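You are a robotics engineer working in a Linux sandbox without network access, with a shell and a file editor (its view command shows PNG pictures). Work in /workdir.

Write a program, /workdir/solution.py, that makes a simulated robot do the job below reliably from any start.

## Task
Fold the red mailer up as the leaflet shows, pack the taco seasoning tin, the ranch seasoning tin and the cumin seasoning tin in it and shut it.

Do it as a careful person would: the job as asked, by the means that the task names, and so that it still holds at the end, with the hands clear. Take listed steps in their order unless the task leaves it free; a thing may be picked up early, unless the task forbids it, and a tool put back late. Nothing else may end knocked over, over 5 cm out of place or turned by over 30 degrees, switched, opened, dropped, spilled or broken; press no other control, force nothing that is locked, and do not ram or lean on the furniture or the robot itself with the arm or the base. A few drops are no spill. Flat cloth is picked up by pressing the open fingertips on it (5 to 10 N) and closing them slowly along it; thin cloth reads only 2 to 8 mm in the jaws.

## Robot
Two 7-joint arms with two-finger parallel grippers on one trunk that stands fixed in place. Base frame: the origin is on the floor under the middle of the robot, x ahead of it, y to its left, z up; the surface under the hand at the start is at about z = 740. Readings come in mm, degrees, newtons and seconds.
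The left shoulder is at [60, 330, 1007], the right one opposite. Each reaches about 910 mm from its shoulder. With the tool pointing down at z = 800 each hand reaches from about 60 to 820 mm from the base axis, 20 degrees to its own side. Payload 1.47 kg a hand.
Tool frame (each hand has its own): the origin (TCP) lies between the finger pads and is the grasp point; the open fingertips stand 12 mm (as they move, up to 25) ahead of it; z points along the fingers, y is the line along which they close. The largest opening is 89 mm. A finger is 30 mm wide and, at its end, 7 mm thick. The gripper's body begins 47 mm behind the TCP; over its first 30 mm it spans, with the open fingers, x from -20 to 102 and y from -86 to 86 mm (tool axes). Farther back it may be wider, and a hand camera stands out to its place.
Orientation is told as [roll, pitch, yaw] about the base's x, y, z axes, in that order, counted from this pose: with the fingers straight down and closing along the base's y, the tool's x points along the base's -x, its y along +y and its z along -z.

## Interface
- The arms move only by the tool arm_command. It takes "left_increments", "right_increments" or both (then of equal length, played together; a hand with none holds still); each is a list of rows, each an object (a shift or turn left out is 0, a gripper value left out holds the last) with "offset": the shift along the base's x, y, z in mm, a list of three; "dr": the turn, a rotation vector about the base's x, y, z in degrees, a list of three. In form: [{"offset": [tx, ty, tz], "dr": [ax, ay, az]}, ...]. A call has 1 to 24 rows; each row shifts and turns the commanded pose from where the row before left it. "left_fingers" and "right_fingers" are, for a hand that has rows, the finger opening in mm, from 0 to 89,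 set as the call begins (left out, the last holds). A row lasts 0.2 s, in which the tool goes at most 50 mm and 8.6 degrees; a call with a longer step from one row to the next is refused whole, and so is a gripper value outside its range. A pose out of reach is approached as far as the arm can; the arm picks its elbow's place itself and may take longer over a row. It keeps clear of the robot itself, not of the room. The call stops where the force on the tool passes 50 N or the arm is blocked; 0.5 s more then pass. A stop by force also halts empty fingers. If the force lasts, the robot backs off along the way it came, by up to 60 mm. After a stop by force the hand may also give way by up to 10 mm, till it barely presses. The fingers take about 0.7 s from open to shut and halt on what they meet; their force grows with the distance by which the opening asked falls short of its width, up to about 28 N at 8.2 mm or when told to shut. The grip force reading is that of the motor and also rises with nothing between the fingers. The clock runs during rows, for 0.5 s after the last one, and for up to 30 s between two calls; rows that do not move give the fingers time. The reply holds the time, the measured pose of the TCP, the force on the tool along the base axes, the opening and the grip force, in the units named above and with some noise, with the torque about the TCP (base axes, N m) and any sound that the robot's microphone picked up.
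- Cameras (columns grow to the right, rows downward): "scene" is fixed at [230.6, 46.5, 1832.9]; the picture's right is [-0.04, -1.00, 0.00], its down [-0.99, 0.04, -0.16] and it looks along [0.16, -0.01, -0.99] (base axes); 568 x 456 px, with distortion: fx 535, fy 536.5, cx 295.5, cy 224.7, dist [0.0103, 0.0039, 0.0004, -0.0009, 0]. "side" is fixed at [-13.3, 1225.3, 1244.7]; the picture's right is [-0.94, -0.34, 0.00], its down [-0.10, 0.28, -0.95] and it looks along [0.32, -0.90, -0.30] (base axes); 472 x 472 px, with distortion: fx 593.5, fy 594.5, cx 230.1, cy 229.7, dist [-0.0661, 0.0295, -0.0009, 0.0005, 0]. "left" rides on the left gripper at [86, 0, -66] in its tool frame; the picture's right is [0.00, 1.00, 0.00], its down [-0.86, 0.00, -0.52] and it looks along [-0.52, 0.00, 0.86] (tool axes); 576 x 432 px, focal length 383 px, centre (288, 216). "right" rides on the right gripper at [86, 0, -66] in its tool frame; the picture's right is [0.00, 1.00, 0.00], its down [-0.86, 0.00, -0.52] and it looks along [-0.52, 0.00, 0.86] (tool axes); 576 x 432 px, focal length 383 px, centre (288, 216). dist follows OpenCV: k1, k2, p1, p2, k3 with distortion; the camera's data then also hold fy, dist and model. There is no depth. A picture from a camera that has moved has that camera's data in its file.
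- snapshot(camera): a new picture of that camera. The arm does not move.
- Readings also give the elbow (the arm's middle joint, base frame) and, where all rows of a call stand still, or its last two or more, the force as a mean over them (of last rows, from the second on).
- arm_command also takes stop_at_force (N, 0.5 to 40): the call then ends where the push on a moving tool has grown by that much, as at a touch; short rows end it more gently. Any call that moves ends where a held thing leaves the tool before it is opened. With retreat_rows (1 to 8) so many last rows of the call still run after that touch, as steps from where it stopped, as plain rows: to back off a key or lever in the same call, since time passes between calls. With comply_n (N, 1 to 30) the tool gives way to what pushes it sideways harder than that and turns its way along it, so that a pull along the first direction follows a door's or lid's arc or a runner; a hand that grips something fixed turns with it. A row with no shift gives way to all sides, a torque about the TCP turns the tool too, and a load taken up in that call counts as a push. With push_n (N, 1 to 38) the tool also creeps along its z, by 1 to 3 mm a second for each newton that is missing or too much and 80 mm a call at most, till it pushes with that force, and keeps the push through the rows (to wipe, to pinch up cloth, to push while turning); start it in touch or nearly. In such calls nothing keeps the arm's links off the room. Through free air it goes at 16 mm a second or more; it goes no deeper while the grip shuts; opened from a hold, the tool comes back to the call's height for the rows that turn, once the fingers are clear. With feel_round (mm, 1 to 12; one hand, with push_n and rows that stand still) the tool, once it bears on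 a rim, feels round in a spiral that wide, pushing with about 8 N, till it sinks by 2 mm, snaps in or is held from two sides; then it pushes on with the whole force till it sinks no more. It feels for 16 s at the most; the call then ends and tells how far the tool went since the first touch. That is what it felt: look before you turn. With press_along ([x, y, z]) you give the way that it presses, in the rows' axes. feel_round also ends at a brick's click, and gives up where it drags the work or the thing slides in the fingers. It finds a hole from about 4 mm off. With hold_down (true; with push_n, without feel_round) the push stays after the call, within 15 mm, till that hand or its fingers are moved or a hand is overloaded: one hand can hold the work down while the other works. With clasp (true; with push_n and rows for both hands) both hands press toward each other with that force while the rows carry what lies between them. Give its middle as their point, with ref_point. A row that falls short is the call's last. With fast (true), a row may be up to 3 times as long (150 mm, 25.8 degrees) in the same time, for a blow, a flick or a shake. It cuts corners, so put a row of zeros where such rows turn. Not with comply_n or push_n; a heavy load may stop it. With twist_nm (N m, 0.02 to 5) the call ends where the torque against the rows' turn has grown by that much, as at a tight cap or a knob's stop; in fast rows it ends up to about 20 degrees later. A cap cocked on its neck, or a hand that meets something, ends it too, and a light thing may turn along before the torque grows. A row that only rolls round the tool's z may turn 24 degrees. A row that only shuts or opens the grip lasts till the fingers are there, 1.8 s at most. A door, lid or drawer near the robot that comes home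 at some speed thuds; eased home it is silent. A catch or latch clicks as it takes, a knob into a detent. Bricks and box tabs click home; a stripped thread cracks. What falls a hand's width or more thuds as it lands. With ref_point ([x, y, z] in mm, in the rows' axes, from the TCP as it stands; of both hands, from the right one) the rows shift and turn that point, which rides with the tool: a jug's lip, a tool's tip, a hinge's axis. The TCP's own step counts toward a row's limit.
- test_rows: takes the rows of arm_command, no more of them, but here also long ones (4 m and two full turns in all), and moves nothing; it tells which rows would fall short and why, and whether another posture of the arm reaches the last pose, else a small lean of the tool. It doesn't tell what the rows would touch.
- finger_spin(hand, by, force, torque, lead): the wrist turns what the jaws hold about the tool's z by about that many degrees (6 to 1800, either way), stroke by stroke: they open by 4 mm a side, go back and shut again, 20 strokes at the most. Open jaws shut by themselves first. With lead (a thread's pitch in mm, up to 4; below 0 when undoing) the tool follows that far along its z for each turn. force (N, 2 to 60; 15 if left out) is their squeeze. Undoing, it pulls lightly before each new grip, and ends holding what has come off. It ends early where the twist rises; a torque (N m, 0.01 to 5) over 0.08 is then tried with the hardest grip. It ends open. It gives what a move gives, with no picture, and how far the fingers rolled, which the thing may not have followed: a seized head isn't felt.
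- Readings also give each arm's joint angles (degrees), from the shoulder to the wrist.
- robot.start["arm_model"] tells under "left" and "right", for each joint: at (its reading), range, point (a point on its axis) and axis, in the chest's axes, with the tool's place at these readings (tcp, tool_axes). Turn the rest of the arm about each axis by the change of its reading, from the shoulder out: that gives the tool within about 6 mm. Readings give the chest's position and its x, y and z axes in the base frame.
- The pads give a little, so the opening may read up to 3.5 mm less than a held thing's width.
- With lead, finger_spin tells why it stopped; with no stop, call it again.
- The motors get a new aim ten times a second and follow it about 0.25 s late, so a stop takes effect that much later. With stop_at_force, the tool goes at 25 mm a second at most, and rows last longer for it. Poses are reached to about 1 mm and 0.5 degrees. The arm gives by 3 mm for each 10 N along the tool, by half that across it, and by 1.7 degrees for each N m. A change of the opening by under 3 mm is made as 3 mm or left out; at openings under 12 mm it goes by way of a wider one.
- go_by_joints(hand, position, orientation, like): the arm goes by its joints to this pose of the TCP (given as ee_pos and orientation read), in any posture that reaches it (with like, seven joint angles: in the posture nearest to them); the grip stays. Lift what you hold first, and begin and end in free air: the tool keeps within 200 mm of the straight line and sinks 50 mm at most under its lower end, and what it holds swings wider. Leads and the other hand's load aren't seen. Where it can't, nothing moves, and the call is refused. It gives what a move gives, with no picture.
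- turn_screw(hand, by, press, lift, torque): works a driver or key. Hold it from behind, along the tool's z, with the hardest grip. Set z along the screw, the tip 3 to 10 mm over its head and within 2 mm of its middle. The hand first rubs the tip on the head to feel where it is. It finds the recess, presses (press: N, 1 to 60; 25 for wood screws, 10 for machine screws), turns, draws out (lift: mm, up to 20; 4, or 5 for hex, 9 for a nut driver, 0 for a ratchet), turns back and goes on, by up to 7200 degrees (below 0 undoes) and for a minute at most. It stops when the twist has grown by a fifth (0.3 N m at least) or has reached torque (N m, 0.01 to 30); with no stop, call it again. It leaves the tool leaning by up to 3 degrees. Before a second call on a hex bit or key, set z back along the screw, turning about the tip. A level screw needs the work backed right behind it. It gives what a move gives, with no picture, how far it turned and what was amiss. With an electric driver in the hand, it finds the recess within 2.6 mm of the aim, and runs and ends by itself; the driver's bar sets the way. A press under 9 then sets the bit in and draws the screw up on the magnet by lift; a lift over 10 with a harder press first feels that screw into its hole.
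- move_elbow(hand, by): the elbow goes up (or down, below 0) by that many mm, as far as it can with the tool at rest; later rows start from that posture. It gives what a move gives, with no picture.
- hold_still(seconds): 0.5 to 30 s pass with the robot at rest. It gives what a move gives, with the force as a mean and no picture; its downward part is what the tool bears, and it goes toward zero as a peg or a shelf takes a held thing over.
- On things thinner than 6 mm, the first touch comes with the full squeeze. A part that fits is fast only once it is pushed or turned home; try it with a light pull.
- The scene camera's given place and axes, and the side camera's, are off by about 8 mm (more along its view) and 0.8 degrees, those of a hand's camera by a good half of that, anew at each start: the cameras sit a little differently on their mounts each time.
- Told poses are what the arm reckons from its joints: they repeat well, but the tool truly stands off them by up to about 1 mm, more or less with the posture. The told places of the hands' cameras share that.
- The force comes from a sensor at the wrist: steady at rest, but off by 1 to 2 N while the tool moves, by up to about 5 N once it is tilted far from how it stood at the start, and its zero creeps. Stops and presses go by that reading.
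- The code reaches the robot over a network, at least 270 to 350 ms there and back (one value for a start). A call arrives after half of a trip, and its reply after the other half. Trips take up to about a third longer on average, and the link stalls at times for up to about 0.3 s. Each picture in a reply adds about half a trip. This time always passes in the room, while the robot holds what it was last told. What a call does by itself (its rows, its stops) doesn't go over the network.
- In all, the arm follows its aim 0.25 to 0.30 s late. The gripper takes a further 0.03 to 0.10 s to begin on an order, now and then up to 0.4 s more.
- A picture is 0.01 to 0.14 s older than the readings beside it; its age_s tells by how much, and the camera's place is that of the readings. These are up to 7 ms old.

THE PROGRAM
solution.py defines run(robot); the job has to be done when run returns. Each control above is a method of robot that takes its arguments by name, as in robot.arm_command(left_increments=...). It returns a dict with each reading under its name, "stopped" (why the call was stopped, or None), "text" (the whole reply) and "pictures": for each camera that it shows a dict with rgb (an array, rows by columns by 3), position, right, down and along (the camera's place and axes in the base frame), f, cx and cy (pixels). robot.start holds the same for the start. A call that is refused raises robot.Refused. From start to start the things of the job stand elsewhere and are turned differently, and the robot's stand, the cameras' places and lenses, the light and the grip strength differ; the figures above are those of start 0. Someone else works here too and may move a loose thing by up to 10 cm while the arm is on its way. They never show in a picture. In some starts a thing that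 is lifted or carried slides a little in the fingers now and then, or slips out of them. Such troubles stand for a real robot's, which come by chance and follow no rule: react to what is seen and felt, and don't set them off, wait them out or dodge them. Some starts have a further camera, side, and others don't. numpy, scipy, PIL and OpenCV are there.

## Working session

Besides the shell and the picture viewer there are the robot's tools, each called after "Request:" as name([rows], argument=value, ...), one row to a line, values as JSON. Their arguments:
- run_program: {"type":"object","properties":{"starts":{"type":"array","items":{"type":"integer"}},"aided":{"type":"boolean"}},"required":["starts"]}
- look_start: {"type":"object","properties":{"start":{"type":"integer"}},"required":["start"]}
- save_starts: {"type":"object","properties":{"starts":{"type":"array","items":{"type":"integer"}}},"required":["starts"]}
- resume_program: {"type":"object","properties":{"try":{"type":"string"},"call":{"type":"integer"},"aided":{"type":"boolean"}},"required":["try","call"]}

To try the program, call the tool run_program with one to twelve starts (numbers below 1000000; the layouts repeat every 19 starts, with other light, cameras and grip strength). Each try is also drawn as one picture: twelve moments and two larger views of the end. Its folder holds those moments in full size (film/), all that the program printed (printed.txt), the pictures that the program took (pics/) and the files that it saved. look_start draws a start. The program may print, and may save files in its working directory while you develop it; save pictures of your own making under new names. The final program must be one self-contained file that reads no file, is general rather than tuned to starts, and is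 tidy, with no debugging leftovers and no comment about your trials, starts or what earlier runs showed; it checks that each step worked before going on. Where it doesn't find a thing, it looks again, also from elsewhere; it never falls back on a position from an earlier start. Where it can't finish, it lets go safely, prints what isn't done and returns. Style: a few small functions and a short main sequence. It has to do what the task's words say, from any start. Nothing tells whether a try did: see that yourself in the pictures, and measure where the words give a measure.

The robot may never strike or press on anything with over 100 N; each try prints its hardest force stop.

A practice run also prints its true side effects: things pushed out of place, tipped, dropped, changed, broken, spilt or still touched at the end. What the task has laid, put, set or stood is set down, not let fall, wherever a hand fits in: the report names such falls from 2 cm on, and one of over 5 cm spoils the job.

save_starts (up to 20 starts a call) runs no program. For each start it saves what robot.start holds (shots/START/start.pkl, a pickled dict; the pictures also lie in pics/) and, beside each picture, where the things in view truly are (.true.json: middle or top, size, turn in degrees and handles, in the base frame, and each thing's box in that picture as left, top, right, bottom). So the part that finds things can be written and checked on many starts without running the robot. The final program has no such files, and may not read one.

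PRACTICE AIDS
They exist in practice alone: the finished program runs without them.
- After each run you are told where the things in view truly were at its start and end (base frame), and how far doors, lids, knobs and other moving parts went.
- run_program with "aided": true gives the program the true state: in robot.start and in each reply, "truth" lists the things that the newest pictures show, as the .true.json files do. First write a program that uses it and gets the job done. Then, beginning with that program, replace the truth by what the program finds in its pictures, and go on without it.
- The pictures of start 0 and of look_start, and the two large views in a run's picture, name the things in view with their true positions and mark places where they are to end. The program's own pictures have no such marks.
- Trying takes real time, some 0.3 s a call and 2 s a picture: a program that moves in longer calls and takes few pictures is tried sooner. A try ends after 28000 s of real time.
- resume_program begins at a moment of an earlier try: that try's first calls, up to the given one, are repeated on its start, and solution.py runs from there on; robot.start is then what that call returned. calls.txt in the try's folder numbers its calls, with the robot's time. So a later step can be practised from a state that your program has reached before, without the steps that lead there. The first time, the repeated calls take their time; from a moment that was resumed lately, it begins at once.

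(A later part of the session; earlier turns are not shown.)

```bash
cd /workdir; cut -c1-210 runs/047_start3/printed.txt | awk '/== lean_lid/{f=1} f' | head -90
```

```text
166 345s == lean_lid True R(51.4,-8.1,100.2)F(0.0,0.0,0.0) L(-100.8,1.4,7.6)F(-0.0,2.0,12.5) B=92 Lbe=90 Lfe=90 Lid=-9 Rbe=86 Rfe=94 Rw=-1
169 353s press R(18.6,-0.2,2.1)F(1.5,-0.8,22.6) B=92 F=92 Lbe=90 Lfe=90 Rbe=86 Rfe=94
170 354s settle L(-101.8,1.4,7.4)F(2.7,5.4,0.1) R(18.6,-0.2,2.1)F(1.5,-1.1,23.0) B=92 F=92 Lbe=89 Lfe=89 Rbe=86 Rfe=94
171 355s settle L(-101.5,1.4,7.4)F(-1.0,-1.0,5.2) R(18.6,-0.3,2.2)F(1.4,-0.9,22.7) B=92 F=92 Lbe=89 Lfe=89 Rbe=86 Rfe=94
172 357s settle L(-101.5,1.4,7.5)F(1.7,2.6,-0.3) R(18.6,-0.3,2.1)F(1.6,-1.2,22.9) B=92 F=92 Lbe=89 Lfe=89 Rbe=86 Rfe=94
173 358s eased R(18.4,-0.4,2.1)F(1.5,-1.3,23.2) L(-102.4,1.0,8.4)F(2.8,2.0,-0.8) B=92 F=91 Lbe=89 Lfe=88 Rbe=86 Rfe=94
174 360s eased R(18.3,-0.6,2.1)F(1.3,-1.6,23.1) L(-102.5,0.0,10.7)F(3.0,2.1,-1.1) B=89 F=89 Lbe=89 Lfe=88 Rbe=86 Rfe=94
179   look (445.9,0.4,268.6) by (0.1,-1.8,-1.2) len (1464) err(0.6,-0.1,-0.4)
182 371s shut 2.8 R(99.6,0.8,3.0)F(0.7,-0.6,3.7) L(-101.0,0.9,11.1)F(0.1,-0.1,-0.3) Lbe=90 Lfe=90 Rbe=90 Rfe=90
183 372s settle R(99.2,0.7,2.8)F(3.0,-6.8,19.7) L(-101.0,0.9,11.2)F(0.2,0.3,-0.2) B=89 Lbe=90 Lfe=90 Rbe=91 Rfe=91
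184 373s settle R(99.1,0.8,2.8)F(0.7,-0.2,16.4) L(-101.0,0.8,11.2)F(0.2,0.0,-0.1) B=89 Lbe=90 Lfe=90 Rbe=91 Rfe=91
185 375s settle R(99.1,0.8,2.7)F(1.8,-1.7,20.7) L(-101.0,0.8,11.2)F(0.2,0.0,-0.2) Lbe=90 Lfe=90 Rbe=91 Rfe=91
187 381s ear L(-41.0,32.2,12.1)F(0.1,-0.6,-0.2) R(99.1,0.9,2.5)F(2.0,-1.9,21.9) B=89 F=89 Lbe=163 Lfe=89 Lid=-9 Rbe=91 Rfe=91
188 383s == finish_ear True L(-72.0,9.0,84.8)F(0.0,0.0,0.0) R(99.0,0.9,2.5)F(2.0,-1.6,21.8) B=89 F=89 Lbe=90 Lfe=89 Lid=-9 Rbe=91 Rfe=91
192   look (444.6,1.0,268.6) by (-0.4,-1.4,0.0) len (1469) err(0.1,-0.4,0.6)
195 394s push L(-249.4,-8.0,-0.2)F(-6.5,-1.7,2.0) R(99.6,2.2,2.5)F(1.9,-1.4,20.5) B=89 F=89 Rbe=91 Rfe=91 Rw=-1
196 395s push L(-249.3,-8.0,-0.2)F(-9.6,-1.0,2.4) R(99.6,2.2,2.5)F(2.3,-1.4,20.4) B=89 F=89 Rbe=91 Rfe=91 Rw=-1
197 399s peeled L(-219.4,-7.8,49.6)F(-2.7,-0.7,1.2) R(99.7,2.6,2.3)F(3.1,-2.4,22.2) B=89 F=89 Li=47 Lt=13 Rbe=91 Rfe=91 Rw=-1
201   look (444.9,0.3,268.6) by (-0.5,-0.1,0.0) len (1486,1486) left flap=19/20.2 err(-0.3,-0.1,0.6)
201 401s == peel_flap True L(-262.3,-8.0,6.2)F(0.0,0.0,0.0) R(99.0,2.2,2.3)F(3.5,-2.2,22.0) B=89 F=89 Li=20 Rbe=91 Rfe=91 Rw=-1
203 408s rising L(-129.4,-7.9,101.2)F(-0.8,0.2,1.1) R(99.0,2.3,2.3)F(2.1,-1.2,21.0) Lbe=90 Lfe=89 Li=49 Lo=60 Lt=13 Rbe=91 Rfe=91
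204 411s round L(-216.4,-7.9,13.4)F(0.0,0.0,0.0) R(98.9,2.3,2.3)F(1.9,-0.8,19.2) B=89 F=89 Li=24 Lo=27 Lt=1 Rbe=91 Rfe=91 Rw=-1
205 415s up L(-117.7,-8.2,70.3)F(-0.9,-0.3,0.8) R(98.9,2.3,2.3)F(2.2,-1.6,20.8) Lbe=90 Lfe=90 Li=24 Lo=89 Lt=1 Rbe=91 Rfe=91
206 417s crease L(-97.9,-4.8,67.6)F(-16.9,-3.9,17.8) R(100.4,2.3,2.6)F(4.2,-1.1,20.2) Lbe=111 Lfe=110 Li=24 Lo=91 Lt=61 Rbe=91 Rfe=91
207 421s crease L(-88.6,-8.2,70.5)F(0.2,-0.3,2.6) R(98.9,2.2,2.5)F(3.4,-1.0,21.9) Lbe=90 Lfe=89 Li=40 Lo=82 Lt=56 Rbe=91 Rfe=91
208 424s roll 76.4 L(-95.5,-8.2,54.5)F(0.0,-0.5,1.7) R(98.9,2.3,2.5)F(3.4,-1.4,21.6) Lbe=90 Lfe=89 Li=47 Lo=82 Lt=66 Rbe=91 Rfe=91
209 426s roll 51.7 L(-89.1,-8.2,38.5)F(0.1,-0.5,2.3) R(98.8,2.4,2.5)F(3.3,-1.0,21.9) F=89 Lbe=90 Lfe=89 Li=47 Lo=87 Lt=83 Rbe=91 Rfe=91
210 428s roll 40.0 L(-94.1,-7.9,24.7)F(1.5,0.8,1.2) R(98.7,2.4,2.5)F(2.8,-0.9,20.5) F=89 Lbe=90 Lfe=90 Li=53 Lo=89 Lt=96 Rbe=91 Rfe=91
211 429s roll 26.5 L(-96.1,-8.8,23.3)F(3.2,-0.2,-0.5) R(98.7,2.4,2.5)F(3.0,-0.8,20.8) F=89 Lbe=90 Lfe=90 Li=63 Lo=89 Lt=98 Rbe=91 Rfe=91
212 431s roll 19.6 L(-98.3,-8.9,24.2)F(3.3,-1.5,1.8) R(97.1,2.3,2.5)F(0.6,-0.2,19.5) F=89 Lbe=90 Lfe=90 Li=81 Lo=89 Lt=85 Rbe=91 Rfe=91 box(-2,1)/-1
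213 433s roll 16.8 L(-97.3,7.0,17.8)F(1.0,-3.4,10.6) R(99.9,3.2,2.6)F(0.7,1.7,18.0) F=89 Lbe=90 Lfe=90 Li=100 Lo=90 Lt=73 Rbe=91 Rfe=91 box(1,6)/-3
214 435s roll 17.2 L(-97.3,7.3,15.4)F(1.0,-1.1,16.0) R(99.9,3.3,2.6)F(0.9,1.1,19.1) F=89 Lbe=90 Lfe=90 Li=99 Lo=89 Lt=73 Rbe=91 Rfe=91 box(1,6)/-3
215 436s roll 17.2 L(-97.3,7.2,15.1)F(-0.6,-0.6,21.6) R(99.9,3.3,2.6)F(1.0,1.0,19.2) F=89 Lbe=90 Lfe=90 Li=100 Lo=89 Lt=73 Rbe=91 Rfe=91 box(1,6)/-3
216 438s roll 15.3 L(-98.1,6.9,14.8)F(-1.6,-2.4,26.2) R(99.9,3.3,2.6)F(0.9,0.9,19.0) F=88 Lbe=90 Lfe=90 Li=104 Lo=90 Lt=71 Rbe=91 Rfe=91 box(1,6)/-3
217 441s roll 15.5 L(-98.1,5.3,14.1)F(-1.8,-3.4,21.0) R(99.8,3.3,2.6)F(0.3,1.9,17.5) F=88 Lbe=90 Lfe=90 Li=105 Lo=90 Lt=70 Rbe=91 Rfe=90 box(1,5)/-3
218 442s roll 14.0 L(-99.1,5.5,14.0)F(-3.0,-4.1,24.1) R(99.8,3.3,2.6)F(0.6,1.2,18.6) F=88 Lbe=90 Lfe=90 Li=106 Lo=90 Lt=70 Rbe=91 Rfe=90 box(1,5)/-3
219 444s roll 15.3 L(-98.2,5.1,14.5)F(-3.0,-5.2,22.3) R(99.7,3.3,2.6)F(0.8,0.9,19.9) F=88 Lbe=90 Lfe=90 Li=107 Lo=90 Lt=70 Rbe=91 Rfe=90 box(1,5)/-3
220 445s roll 15.5 L(-98.1,4.8,14.0)F(-4.9,-6.1,27.9) R(99.8,3.3,2.6)F(0.8,0.7,19.4) F=88 Lbe=90 Lfe=90 Li=107 Lo=90 Lt=70 Rbe=91 Rfe=90 box(1,5)/-3
221 447s roll 13.2 L(-99.5,4.8,13.6)F(-3.9,-5.5,28.5) R(99.8,3.2,2.6)F(0.6,1.3,18.5) F=88 Lbe=90 Lfe=90 Li=107 Lo=90 Lt=70 Rbe=91 Rfe=90 box(1,5)/-3
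222 450s roll 15.5 L(-98.0,4.6,14.0)F(-3.8,-5.9,28.0) R(99.7,3.2,2.6)F(0.6,0.7,19.5) F=88 Lbe=90 Lfe=90 Li=108 Lo=90 Lt=70 Rbe=91 Rfe=90 box(-0,5)/-2
223 451s roll 15.5 L(-98.0,4.4,13.8)F(-4.3,-6.3,30.8) R(99.7,3.2,2.6)F(0.5,1.7,17.6) F=88 Lbe=90 Lfe=90 Li=108 Lo=90 Lt=70 Rbe=91 Rfe=90 box(-0,5)/-2
224 453s roll 12.5 L(-100.0,4.3,13.7)F(-6.8,-7.8,33.2) R(99.8,3.2,2.6)F(0.9,1.3,18.3) F=88 Lbe=90 Lfe=90 Li=108 Lo=90 Lt=70 Rbe=91 Rfe=90 box(-0,5)/-2
225 455s roll 14.8 L(-98.0,4.1,13.9)F(-4.6,-6.4,31.0) R(99.8,3.2,2.6)F(0.6,1.2,17.9) F=88 Lbe=90 Lfe=90 Li=109 Lo=90 Lt=69 Rbe=91 Rfe=90 box(-0,5)/-2
227 460s == lock_side False L(-100.3,-0.2,119.4)F(0.0,0.0,0.0) R(99.6,3.1,2.6)F(1.3,-0.1,20.7) B=89 Lfe=90 Li=109 Lo=90 Lt=69 Rbe=91 Rfe=90 box(-0,4)/-2
229 469s up L(-116.8,-8.2,70.8)F(0.1,-0.1,-0.1) R(98.9,2.2,2.6)F(0.9,-0.4,20.4) Lbe=90 Lfe=90 Li=109 Lo=90 Lt=69 Rbe=91 Rfe=90 box(-1,3)/-2
230 471s crease L(-96.7,-5.3,68.2)F(-14.6,-5.3,18.3) R(100.1,2.4,2.5)F(2.1,1.0,20.2) Lbe=99 Lfe=99 Li=64 Lo=91 Lt=75 Rbe=91 Rfe=90 box(0,3)/-2
231 476s crease L(-87.7,-7.0,70.9)F(0.2,-0.3,0.1) R(98.9,2.2,2.5)F(1.9,0.6,19.6) Lbe=90 Lfe=89 Li=66 Lo=47 Lt=53 Rbe=91 Rfe=90 box(-1,3)/-2
232 478s roll 77.1 L(-95.7,-7.5,57.1)F(-3.0,-1.8,7.0) R(98.9,2.2,2.5)F(1.6,0.4,19.0) Lbe=89 Lfe=85 Li=56 Lo=48 Lt=64 Rbe=91 Rfe=90 box(-1,3)/-2
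233 481s roll 57.5 L(-92.5,-6.9,55.1)F(-15.3,-8.7,37.1) R(99.3,2.2,2.5)F(1.7,2.0,17.5) Lbe=119 Lfe=118 Li=-48 Lo=66 Lt=144 Rbe=91 Rfe=90 box(-1,3)/-2
   TEXT 234 stopped in row 3 (left hand): the force on the tool passed its limit at 56 N (the readings are from after the stop); the commanded pose is now the measured one
side wall: stopped in row 3 (left hand): the force on the tool passed its limit at 56 N (the readings are from after the stop); the commanded pose is now the measured one
234 483s roll 44.8 L(-94.3,-5.9,58.8)F(-8.6,-3.9,14.2) R(100.9,2.9,2.7)F(2.1,0.2,2.5) Lbe=92 Lfe=92 Li=-29 Lo=58 Lt=129 Rbe=91 Rfe=90 box(1,4)/-2
   TEXT 235 stopped in row 4 (left hand): the force on the tool passed its limit at 61 N (the readings are from after the stop); the commanded pose is now the measured one
side wall: stopped in row 4 (left hand): the force on the tool passed its limit at 61 N (the readings are from after the stop); the commanded pose is now the measured one
235 484s roll 34.9 L(-99.9,-4.2,56.2)F(-9.5,-2.8,9.1) R(104.7,4.9,2.9)F(4.1,0.9,0.7) Lbe=90 Lfe=89 Li=-17 Lo=43 Lt=126 Rbe=91 Rfe=91 box(5,5)/-2
   TEXT 236 stopped in row 6 (left hand): the force on the tool passed its limit at 56 N (the readings are from after the stop); the commanded pose is now the measured one
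side wall: stopped in row 6 (left hand): the force on the tool passed its limit at 56 N (the readings are from after the stop); the commanded pose is now the measured one
236 486s roll 25.6 L(-106.1,-2.3,44.8)F(-4.9,-1.6,5.4) R(111.3,6.3,3.2)F(4.0,-0.0,2.1) Lbe=90 Lfe=77 Li=-14 Lo=20 Lt=135 Rbe=94 Rfe=94 box(15,6)/-2
   TEXT 237 stopped in row 4 (left hand): the force on the tool passed its limit at 57 N (the readings are from after the stop); the commanded pose is now the measured one
side wall: stopped in row 4 (left hand): the force on the tool passed its limit at 57 N (the readings are from after the stop); the commanded pose is now the measured one
237 488s roll 24.4 L(-114.0,1.9,44.6)F(-1.4,-0.8,1.9) R(103.5,3.3,3.2)F(2.3,1.8,1.9) B=88 Lbe=90 Lfe=73 Li=-18 Lo=15 Lt=141 Rbe=98 Rfe=97 box(10,6)/-4
238 489s roll 23.9 L(-114.2,2.0,44.6)F(-7.7,-6.1,17.0) R(104.0,3.3,3.2)F(2.6,0.9,2.7) B=88 Lbe=90 Lfe=72 Li=-18 Lo=15 Lt=140 Rbe=97 Rfe=97 box(10,6)/-4
239 490s roll 23.9 L(-114.2,2.1,44.5)F(-9.4,-7.6,22.1) R(104.1,3.2,3.2)F(2.7,1.1,2.5) B=88 Lbe=90 Lfe=72 Li=-18 Lo=15 Lt=140 Rbe=97 Rfe=97 box(10,6)/-4
240 492s roll 23.9 L(-114.2,2.3,44.4)F(-9.3,-7.3,21.6) R(104.3,3.3,3.1)F(3.1,0.7,2.8) B=88 Lbe=90 Lfe=72 Li=-18 Lo=14 Lt=140 Rbe=97 Rfe=97 box(10,6)/-4
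241 494s roll 23.2 L(-115.5,2.0,44.6)F(-10.3,-6.4,21.6) R(104.4,3.3,3.3)F(4.7,1.0,3.5) B=88 Lbe=90 Lfe=71 Li=-15 Lo=14 Lt=138 Rbe=96 Rfe=96 box(10,6)/-4
242 496s roll 23.2 L(-115.7,2.2,44.4)F(-12.0,-8.1,24.8) R(104.5,3.3,3.2)F(4.8,1.1,3.2) B=88 Lbe=90 Lfe=70 Li=-16 Lo=14 Lt=138 Rbe=96 Rfe=96 box(10,6)/-4
243 497s roll 23.2 L(-115.8,2.3,44.3)F(-11.4,-7.3,22.5) R(104.5,3.3,3.2)F(4.9,1.1,3.5) B=88 Lbe=90 Lfe=70 Li=-16 Lo=14 Lt=138 Rbe=96 Rfe=96 box(10,6)/-4
244 498s roll 23.2 L(-115.9,2.3,44.1)F(-12.0,-7.0,26.3) R(104.6,3.3,3.2)F(4.9,1.1,3.4) B=88 Lbe=90 Lfe=70 Li=-16 Lo=14 Lt=138 Rbe=96 Rfe=96 box(10,6)/-4
245 500s roll 23.2 L(-116.1,2.7,43.8)F(-12.0,-6.4,25.6) R(104.6,3.3,3.2)F(4.8,1.1,3.4) B=88 Lbe=90 Lfe=70 Li=-16 Lo=13 Lt=139 Rbe=96 Rfe=96 box(10,6)/-4
246 501s roll 23.2 L(-116.2,2.7,43.7)F(-12.1,-6.3,25.3) R(104.6,3.3,3.1)F(4.9,1.0,3.4) B=88 Lbe=90 Lfe=69 Li=-16 Lo=13 Lt=139 Rbe=96 Rfe=96 box(10,6)/-4
247 502s roll 23.2 L(-116.4,2.8,43.3)F(-12.6,-5.9,29.6) R(104.6,3.3,3.1)F(4.6,1.0,3.1) B=88 Lbe=90 Lfe=69 Li=-17 Lo=12 Lt=140 Rbe=96 Rfe=96 box(10,6)/-4
248 504s roll 22.8 L(-116.8,2.8,42.7)F(-13.8,-6.1,30.6) R(104.6,3.2,3.0)F(4.6,1.2,3.1) B=88 Lbe=90 Lfe=68 Li=-18 Lo=12 Lt=141 Rbe=97 Rfe=96 box(10,6)/-4
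249 505s roll 22.8 L(-117.0,2.9,42.4)F(-13.4,-5.6,28.7) R(104.6,3.3,2.9)F(4.6,1.1,2.8) B=88 Lbe=90 Lfe=68 Li=-18 Lo=11 Lt=141 Rbe=97 Rfe=96 box(10,6)/-4
251 510s == lock_side False L(-98.9,1.1,120.6)F(0.0,0.0,0.0) R(102.2,2.6,3.3)F(0.8,0.4,2.7) B=88 F=88 Lbe=90 Lfe=89 Li=6 Rbe=91 Rfe=91 box(3,4)/-3
252 512s settle R(101.5,2.7,2.5)F(3.4,-6.8,19.4) L(-98.9,0.8,120.5)F(-0.1,-0.1,-0.2) B=88 F=88 Lbe=90 Lfe=89 Li=6 Rbe=91 Rfe=91 box(2,5)/-3
253 513s settle R(101.5,2.7,2.5)F(0.6,-2.1,17.4) L(-98.9,0.9,120.5)F(-0.1,0.1,0.1) B=88 F=88 Lbe=90 Lfe=89 Li=6 Rbe=91 Rfe=91 box(2,5)/-3
254 514s settle R(101.5,2.8,2.5)F(1.1,-1.1,18.8) L(-98.9,0.9,120.5)F(-0.2,-0.2,-0.1) B=88 F=88 Lbe=90 Lfe=89 Li=6 Rbe=91 Rfe=91 box(2,5)/-3
256 523s up L(-117.5,-7.9,70.0)F(-0.3,-0.5,0.0) R(99.0,2.2,2.4)F(-0.7,-0.2,18.1) Lbe=90 Lfe=89 Li=10 Lo=45 Lt=94 Rbe=91 Rfe=91 box(-1,4)/-3
257 525s crease L(-95.3,-7.1,68.9)F(-11.5,-5.4,18.7) R(99.5,2.3,2.4)F(1.8,-0.8,19.9) Lbe=120 Lfe=121 Li=4 Lo=51 Lt=110 Rbe=91 Rfe=91 box(0,4)/-3
258 529s crease L(-88.4,-8.2,70.9)F(0.1,-0.7,0.2) R(99.1,2.2,2.5)F(1.2,-1.4,18.8) Lbe=90 Lfe=84 Li=6 Lo=34 Lt=84 Rbe=91 Rfe=91 box(-0,4)/-3
259 532s roll 76.0 L(-95.6,-8.2,54.3)F(0.0,-0.6,0.1) R(99.0,2.2,2.5)F(1.4,-1.6,19.6) Lbe=90 Lfe=84 Lo=25 Lt=72 Rbe=91 Rfe=91 box(-0,4)/-3
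260 534s roll 51.9 L(-89.4,-8.0,38.3)F(0.2,-0.5,0.1) R(99.0,2.2,2.5)F(1.3,-1.6,19.2) F=88 Lbe=90 Lfe=84 Lo=25 Lt=72 Rbe=91 Rfe=91 box(-0,4)/-3
261 536s roll 40.0 L(-94.8,-7.9,24.1)F(0.1,-0.8,0.4) R(99.0,2.2,2.5)F(1.4,-1.5,19.7) F=88 Lbe=90 Lfe=84 Lo=19 Lt=72 Rbe=91 Rfe=91 box(-0,4)/-3
262 537s roll 26.0 L(-97.0,-7.7,24.5)F(0.3,-0.8,0.0) R(99.0,2.2,2.5)F(1.5,-1.4,20.0) F=88 Lbe=90 Lfe=85 Li=-2 Lo=21 Lt=71 Rbe=91 Rfe=91 box(-0,4)/-3
263 539s roll 3.2 L(-102.7,-7.3,24.0)F(-5.0,-1.5,1.6) R(99.0,2.2,2.5)F(1.3,-1.2,19.0) F=88 Lbe=90 Lfe=88 Li=-2 Lo=23 Lt=70 Rbe=91 Rfe=91 box(-0,4)/-3
264 541s roll 14.8 L(-99.5,7.9,14.1)F(-0.4,-0.7,-0.1) R(99.0,2.3,2.5)F(1.1,-1.6,18.6) F=88 Lbe=90 Lfe=88 Li=-2 Lo=23 Lt=70 Rbe=91 Rfe=91 box(-0,4)/-3
265 542s roll 14.8 L(-99.0,8.1,10.8)F(-0.8,-1.6,5.4) R(99.0,2.3,2.5)F(1.4,-0.9,19.7) F=88 Lbe=90 Lfe=88 Li=-2 Lo=15 Lt=70 Rbe=91 Rfe=91 box(-0,4)/-3
266 543s roll 15.3 L(-98.8,7.7,10.0)F(-5.4,-4.6,19.5) R(99.0,2.3,2.5)F(1.5,-0.6,18.6) F=89 Lbe=90 Lfe=89 Li=-2 Lo=11 Lt=70 Rbe=91 Rfe=91 box(-0,4)/-3
267 545s roll 5.2 L(-98.1,7.7,9.9)F(-6.8,-5.8,22.5) R(99.0,2.3,2.4)F(1.5,-0.5,18.0) F=89 Lbe=92 Lfe=94 Li=-2 Lo=23 Lt=70 Rbe=91 Rfe=91 box(-0,4)/-3
268 548s roll 14.8 L(-97.7,7.3,9.6)F(-5.1,-5.2,18.0) R(99.0,2.4,2.5)F(1.3,-0.7,17.8) F=89 Lbe=90 Lfe=94 Li=-2 Lo=21 Lt=70 Rbe=91 Rfe=91 box(-0,4)/-3
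```

```bash
cd /workdir; f(){ cut -c1-200 runs/047_start$1/printed.txt | awk '/== peel_flap True/{f++} f>=1' | grep -E 'up |crease|roll|TEXT|==' | sed 's/ R(.*)F([^)]*)//' | head -$2; }; echo S8; f 8 24; echo S2; f 2 14;  echo S5; f 5 14; echo S1; f 1 20
```

```text
S8
211 425s == peel_flap True L(-261.2,-8.9,6.2)F(0.0,0.0,0.0) B=76 F=88 Li=21 Rbe=91 Rfe=91 Rw=-1
217 442s up L(-116.6,-8.1,70.7)F(-1.6,0.6,1.0) Lbe=89 Lfe=90 Li=24 Lo=90 Lt=1 Rbe=91 Rfe=91
218 444s crease L(-96.5,-5.2,68.2)F(-18.5,-5.4,23.0) Lbe=100 Lfe=126 Li=25 Lo=91 Lt=58 Rbe=91 Rfe=91 box(2,1)/-1
219 448s crease L(-87.7,-8.5,70.8)F(-1.4,-0.2,3.3) Lbe=88 Lfe=89 Li=41 Lo=84 Lt=53 Rbe=91 Rfe=91
220 451s roll 76.3 L(-95.0,-8.3,55.2)F(-1.6,-1.2,3.5) F=88 Lbe=96 Lfe=90 Li=56 Lo=90 Lt=53 Rbe=91 Rfe=91
221 453s roll 52.9 L(-87.8,-7.9,40.3)F(-0.7,-1.3,4.2) F=88 Lbe=91 Lfe=90 Li=84 Lo=89 Lt=44 Rbe=91 Rfe=91
   TEXT 222 stopped in row 4 (left hand): the held thing left the tool; the commanded pose is now the measured one
223 456s roll 41.8 L(-88.3,-6.0,29.4)F(3.9,-1.8,13.6) F=88 Lbe=89 Lfe=90 Li=105 Lo=89 Lt=36 Rbe=91 Rfe=91
224 458s roll 35.3 L(-89.3,-6.2,28.2)F(10.7,-0.8,8.1) F=88 Lbe=89 Lfe=90 Li=110 Lo=89 Lt=35 Rbe=91 Rfe=91
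225 460s roll 31.3 L(-92.1,-6.0,27.8)F(11.4,0.1,7.0) F=88 Lbe=89 Lfe=90 Li=112 Lo=89 Lt=37 Rbe=91 Rfe=91 box(-2,0)/-1
226 462s roll 20.2 L(-95.8,8.2,18.6)F(-0.3,-5.0,20.4) F=88 Lbe=90 Lfe=90 Li=116 Lo=90 Lt=52 Rbe=91 Rfe=90 box(0,5)/-3 lq(118,23,-70,158,8,-3,-132)
227 464s roll 22.7 L(-94.7,8.4,18.2)F(2.8,-5.3,18.8) F=88 Lbe=89 Lfe=90 Li=114 Lo=90 Lt=52 Rbe=91 Rfe=90 box(0,5)/-3 lq(118,23,-69,158,8,-2,-132)
228 466s roll 20.5 L(-96.2,8.2,17.6)F(1.2,-3.7,16.1) F=88 Lbe=90 Lfe=90 Li=115 Lo=90 Lt=54 Rbe=91 Rfe=90 box(0,5)/-3 lq(118,23,-70,157,8,-2,-131)
229 467s roll 18.7 L(-96.9,8.3,16.9)F(0.6,-5.2,25.9) F=88 Lbe=90 Lfe=90 Li=118 Lo=90 Lt=53 Rbe=91 Rfe=90 box(0,5)/-3 lq(118,24,-70,157,8,-1,-131)
230 469s roll 10.8 L(-100.3,8.2,16.5)F(-6.2,-4.1,30.1) F=88 Lbe=90 Lfe=90 Li=122 Lo=90 Lt=56 Rbe=91 Rfe=90 box(0,5)/-3 lq(118,23,-70,158,7,-1,-132)
231 471s roll 15.1 L(-99.6,7.3,15.6)F(-4.4,-4.2,25.2) F=88 Lbe=90 Lfe=90 Li=115 Lo=90 Lt=61 Rbe=91 Rfe=90 box(0,5)/-3 lq(116,22,-69,158,6,-2,-132)
232 473s roll 10.4 L(-100.4,7.5,15.4)F(-4.4,-4.5,25.4) F=88 Lbe=90 Lfe=90 Li=116 Lo=90 Lt=64 Rbe=91 Rfe=90 box(0,5)/-3 lq(117,22,-69,158,6,-1,-132)
233 475s roll 15.1 L(-99.3,7.3,15.3)F(-4.5,-3.8,21.7) F=88 Lbe=90 Lfe=90 Li=109 Lo=90 Lt=66 Rbe=91 Rfe=90 box(0,5)/-3 lq(116,22,-69,158,6,-2,-132)
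234 476s roll 14.8 L(-98.8,6.6,13.9)F(-4.0,-3.2,33.4) F=88 Lbe=90 Lfe=90 Li=107 Lo=90 Lt=69 Rbe=91 Rfe=90 box(0,5)/-3 lq(115,21,-68,158,6,-2,-132)
235 478s roll 11.5 L(-99.4,6.6,13.7)F(-5.3,-4.8,35.8) F=88 Lbe=90 Lfe=90 Li=109 Lo=90 Lt=69 Rbe=91 Rfe=90 box(0,5)/-3 lq(115,21,-68,158,6,-1,-132)
236 480s roll 14.4 L(-98.9,6.1,13.9)F(-6.0,-4.5,34.4) F=88 Lbe=90 Lfe=91 Li=107 Lo=90 Lt=69 Rbe=91 Rfe=90 box(0,5)/-2 lq(115,21,-68,158,5,-2,-132)
238 485s == lock_side False L(-100.8,0.5,118.3)F(0.0,0.0,0.0) Lbe=87 Lfe=88 Li=71 Lo=51 Lt=39 Rbe=91 Rfe=90 box(0,4)/-2
241 494s up L(-117.4,-7.8,70.2)F(-0.6,-0.3,0.1) Lbe=87 Lfe=88 Li=71 Lo=52 Lt=39 Rbe=91 Rfe=90 box(-1,3)/-2
242 497s crease L(-91.5,-7.5,71.8)F(-10.4,-13.0,36.5) Lbe=122 Lfe=90 Li=18 Lo=69 Lt=90 Rbe=91 Rfe=90 box(-1,3)/-2
S2
202 406s == peel_flap True L(-261.0,-8.1,5.8)F(0.0,0.0,0.0) B=89 F=89 Li=20 Rbe=90 Rfe=90 Rw=-1
206 420s up L(-116.7,-7.7,70.2)F(-0.8,-0.1,0.5) Lbe=90 Lfe=90 Li=23 Lo=90 Lt=3 Rbe=90 Rfe=90
207 422s crease L(-98.4,-4.4,67.7)F(-14.4,-3.7,16.2) Lbe=108 Lfe=107 Li=24 Lo=91 Lt=60 Rbe=90 Rfe=90
208 426s crease L(-87.7,-6.6,70.9)F(-0.1,0.8,2.7) Lbe=90 Lfe=89 Li=39 Lo=84 Lt=55 Rbe=90 Rfe=90
209 429s roll 76.4 L(-94.8,-6.9,54.8)F(0.1,0.7,1.6) Lbe=90 Lfe=89 Li=46 Lo=88 Lt=64 Rbe=90 Rfe=90
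210 431s roll 51.7 L(-88.9,-7.2,38.4)F(0.5,1.0,1.5) F=89 Lbe=90 Lfe=89 Li=46 Lo=88 Lt=84 Rbe=90 Rfe=90
211 433s roll 39.9 L(-93.5,-7.6,23.9)F(2.0,1.1,0.3) F=89 Lbe=90 Lfe=90 Li=52 Lo=89 Lt=98 Rbe=90 Rfe=90
212 434s roll 26.5 L(-96.0,-7.9,24.3)F(2.7,-0.2,0.0) F=89 Lbe=90 Lfe=90 Li=63 Lo=89 Lt=98 Rbe=90 Rfe=90
213 436s roll 17.6 L(-97.8,-7.4,25.4)F(1.3,-1.9,4.7) Lbe=90 Lfe=90 Li=88 Lo=89 Lt=81 Rbe=90 Rfe=90
   TEXT 214 stopped in row 5 (left hand): the held thing left the tool; the commanded pose is now the measured one
215 439s roll 16.4 L(-98.1,9.1,18.8)F(0.2,-2.1,6.5) F=89 Lbe=90 Lfe=90 Li=100 Lo=89 Lt=73 Rbe=90 Rfe=90 box(-1,3)/-1 lq(90,21,-55,150,-12,-5,-129)
216 441s roll 16.4 L(-97.7,9.1,16.1)F(-1.0,-1.9,16.8) F=89 Lbe=90 Lfe=90 Li=100 Lo=89 Lt=73 Rbe=90 Rfe=90 box(-1,3)/-1 lq(88,22,-53,150,-12,-5,-129)
217 442s roll 16.4 L(-97.8,8.8,15.8)F(-0.2,0.1,18.3) F=89 Lbe=90 Lfe=90 Li=100 Lo=89 Lt=73 Rbe=90 Rfe=90 box(-1,3)/-1 lq(87,21,-53,150,-12,-5,-129)
218 444s roll 13.2 L(-99.5,8.8,15.2)F(-0.6,-1.9,19.1) F=89 Lbe=90 Lfe=90 Li=107 Lo=90 Lt=70 Rbe=90 Rfe=90 box(-1,3)/-1 lq(88,21,-53,149,-12,-3,-129)
S5
191 393s == peel_flap True L(-262.1,-7.3,5.7)F(0.0,0.0,0.0) B=90 F=90 Li=20 Rbe=91 Rfe=91 Rw=-1
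195 407s up L(-116.5,-7.6,70.5)F(-1.0,1.0,0.5) Lbe=90 Lfe=90 Li=24 Lo=90 Lt=1 Rbe=91 Rfe=91
196 409s crease L(-97.8,-4.0,67.8)F(-15.7,-3.9,18.0) Lbe=110 Lfe=109 Li=24 Lo=91 Lt=60 Rbe=91 Rfe=91
197 413s crease L(-87.3,-8.5,70.7)F(0.2,-0.4,2.7) Lbe=90 Lfe=89 Li=40 Lo=83 Lt=56 Rbe=91 Rfe=91
198 416s roll 75.9 L(-94.4,-7.4,54.4)F(0.2,1.0,1.4) Lbe=90 Lfe=89 Li=47 Lo=80 Lt=68 Rbe=91 Rfe=91
199 418s roll 52.1 L(-88.8,-7.9,38.7)F(0.4,1.1,2.1) F=90 Lbe=90 Lfe=89 Li=46 Lo=87 Lt=83 Rbe=91 Rfe=91
200 420s roll 40.3 L(-93.1,-7.6,24.2)F(2.6,1.4,0.4) F=90 Lbe=90 Lfe=90 Li=50 Lo=89 Lt=98 Rbe=91 Rfe=91
201 421s roll 26.9 L(-95.9,-8.5,24.0)F(3.0,0.6,-0.4) F=90 Lbe=90 Lfe=90 Li=61 Lo=89 Lt=98 Rbe=91 Rfe=91
202 423s roll 19.6 L(-97.9,-8.0,24.6)F(3.7,-0.1,2.3) F=90 Lbe=90 Lfe=90 Li=80 Lo=89 Lt=86 Rbe=91 Rfe=91 box(-2,-0)/-1
203 425s roll 17.6 L(-98.0,8.4,18.4)F(1.5,-3.2,11.7) F=90 Lbe=90 Lfe=90 Li=98 Lo=90 Lt=74 Rbe=91 Rfe=91 box(-1,3)/-2 lq(95,22,-59,151,-14,-3,-122)
204 426s roll 17.6 L(-97.9,8.9,16.1)F(-0.1,-1.1,17.1) F=90 Lbe=90 Lfe=90 Li=98 Lo=90 Lt=74 Rbe=91 Rfe=91 box(-1,3)/-2 lq(94,22,-58,151,-14,-4,-122)
205 427s roll 17.6 L(-97.9,8.8,15.8)F(0.7,0.2,20.9) F=90 Lbe=90 Lfe=90 Li=98 Lo=89 Lt=74 Rbe=91 Rfe=91 box(-1,3)/-2 lq(94,22,-58,151,-14,-4,-122)
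206 429s roll 14.3 L(-99.5,8.3,15.1)F(-1.5,-3.3,22.3) F=89 Lbe=90 Lfe=90 Li=106 Lo=90 Lt=70 Rbe=91 Rfe=91 box(-1,3)/-2 lq(93,22,-57,150,-15,-2,-122)
   TEXT 207 heard: click, click
S1
190 394s == peel_flap True L(-260.9,-8.5,6.2)F(0.0,0.0,0.0) B=88 F=88 Li=22 Rbe=89 Rfe=89 Rw=-1
195 409s up L(-117.4,-8.1,70.3)F(-1.3,-0.2,0.7) Lbe=90 Lfe=90 Li=26 Lo=89 Lt=1 Rbe=89 Rfe=89
   TEXT 196 stopped in row 7 (left hand): the force on the tool passed its limit at 50 N (the readings are from after the stop); the commanded pose is now the measured one
197 415s == lock_side False L(-96.6,-4.0,158.0)F(0.0,0.0,0.0) B=87 F=87 Li=26 Lt=28 Rbe=90 Rfe=90 Rw=-1 box(2,-1)/-0
202 426s up L(-117.3,-7.8,70.3)F(-1.0,0.0,0.3) Lbe=89 Lfe=89 Li=26 Lo=82 Lt=31 Rbe=90 Rfe=90
203 428s crease L(-96.1,-4.1,67.5)F(-17.3,-7.3,24.5) Lbe=114 Lfe=114 Li=26 Lo=91 Lt=63 Rbe=90 Rfe=90 box(2,1)/-0
204 432s crease L(-87.8,-7.5,70.6)F(-1.1,1.0,2.2) Lbe=89 Lfe=89 Li=41 Lo=82 Lt=55 Rbe=90 Rfe=90
205 435s roll 75.6 L(-94.2,-7.0,53.8)F(-0.4,0.3,1.6) Lbe=89 Lfe=89 Li=49 Lo=83 Lt=65 Rbe=90 Rfe=90
206 437s roll 51.9 L(-88.1,-7.3,39.1)F(0.7,-0.0,2.0) F=87 Lbe=89 Lfe=89 Li=50 Lo=86 Lt=79 Rbe=90 Rfe=90
207 439s roll 40.5 L(-93.5,-7.5,24.5)F(1.2,1.2,0.9) F=87 Lbe=89 Lfe=89 Li=60 Lo=89 Lt=91 Rbe=90 Rfe=90
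208 440s roll 26.1 L(-96.3,-8.0,24.0)F(1.3,-0.5,0.5) F=87 Lbe=90 Lfe=90 Li=73 Lo=89 Lt=91 Rbe=90 Rfe=90
209 442s roll 9.6 L(-101.3,-7.3,25.3)F(-3.9,-3.9,8.3) Lbe=90 Lfe=90 Li=110 Lo=90 Lt=71 Rbe=90 Rfe=90
   TEXT 210 heard: click, click
210 444s roll 15.3 L(-99.3,8.7,15.2)F(-2.0,0.4,3.3) F=87 Lbe=90 Lfe=90 Li=98 Lo=90 Lt=82 Rbe=90 Rfe=90 lq(114,22,-68,158,1,-4,-130)
211 446s == lock_side True L(-99.6,0.6,30.6)F(0.0,0.0,0.0) Lbe=90 Lfe=90 Li=98 Lo=90 Lt=82 Rbe=90 Rfe=90
223 465s == finish_ear True B=87 F=87 Lbe=90 Lfe=90 Li=98 Lo=90 Lt=82 Lid=-10 Rbe=92 Rfe=93 Rw=-1
238 485s == peel_flap True B=88 F=87 Lbe=90 Lfe=90 Li=98 Lo=90 Lt=82 Ri=19
242 499s up Lbe=90 Lfe=90 Li=99 Lo=90 Lt=82 Rbe=92 Rfe=93 Ri=23 Rw=-1 Ro=89 Rt=1
243 501s crease Lbe=90 Lfe=90 Li=99 Lo=90 Lt=82 Rbe=116 Rfe=116 Ri=24 Rw=-1 Ro=91 Rt=60
244 506s crease Lbe=90 Lfe=90 Li=99 Lo=90 Lt=82 Rbe=92 Rfe=93 Ri=38 Rw=-1 Ro=84 Rt=55
```

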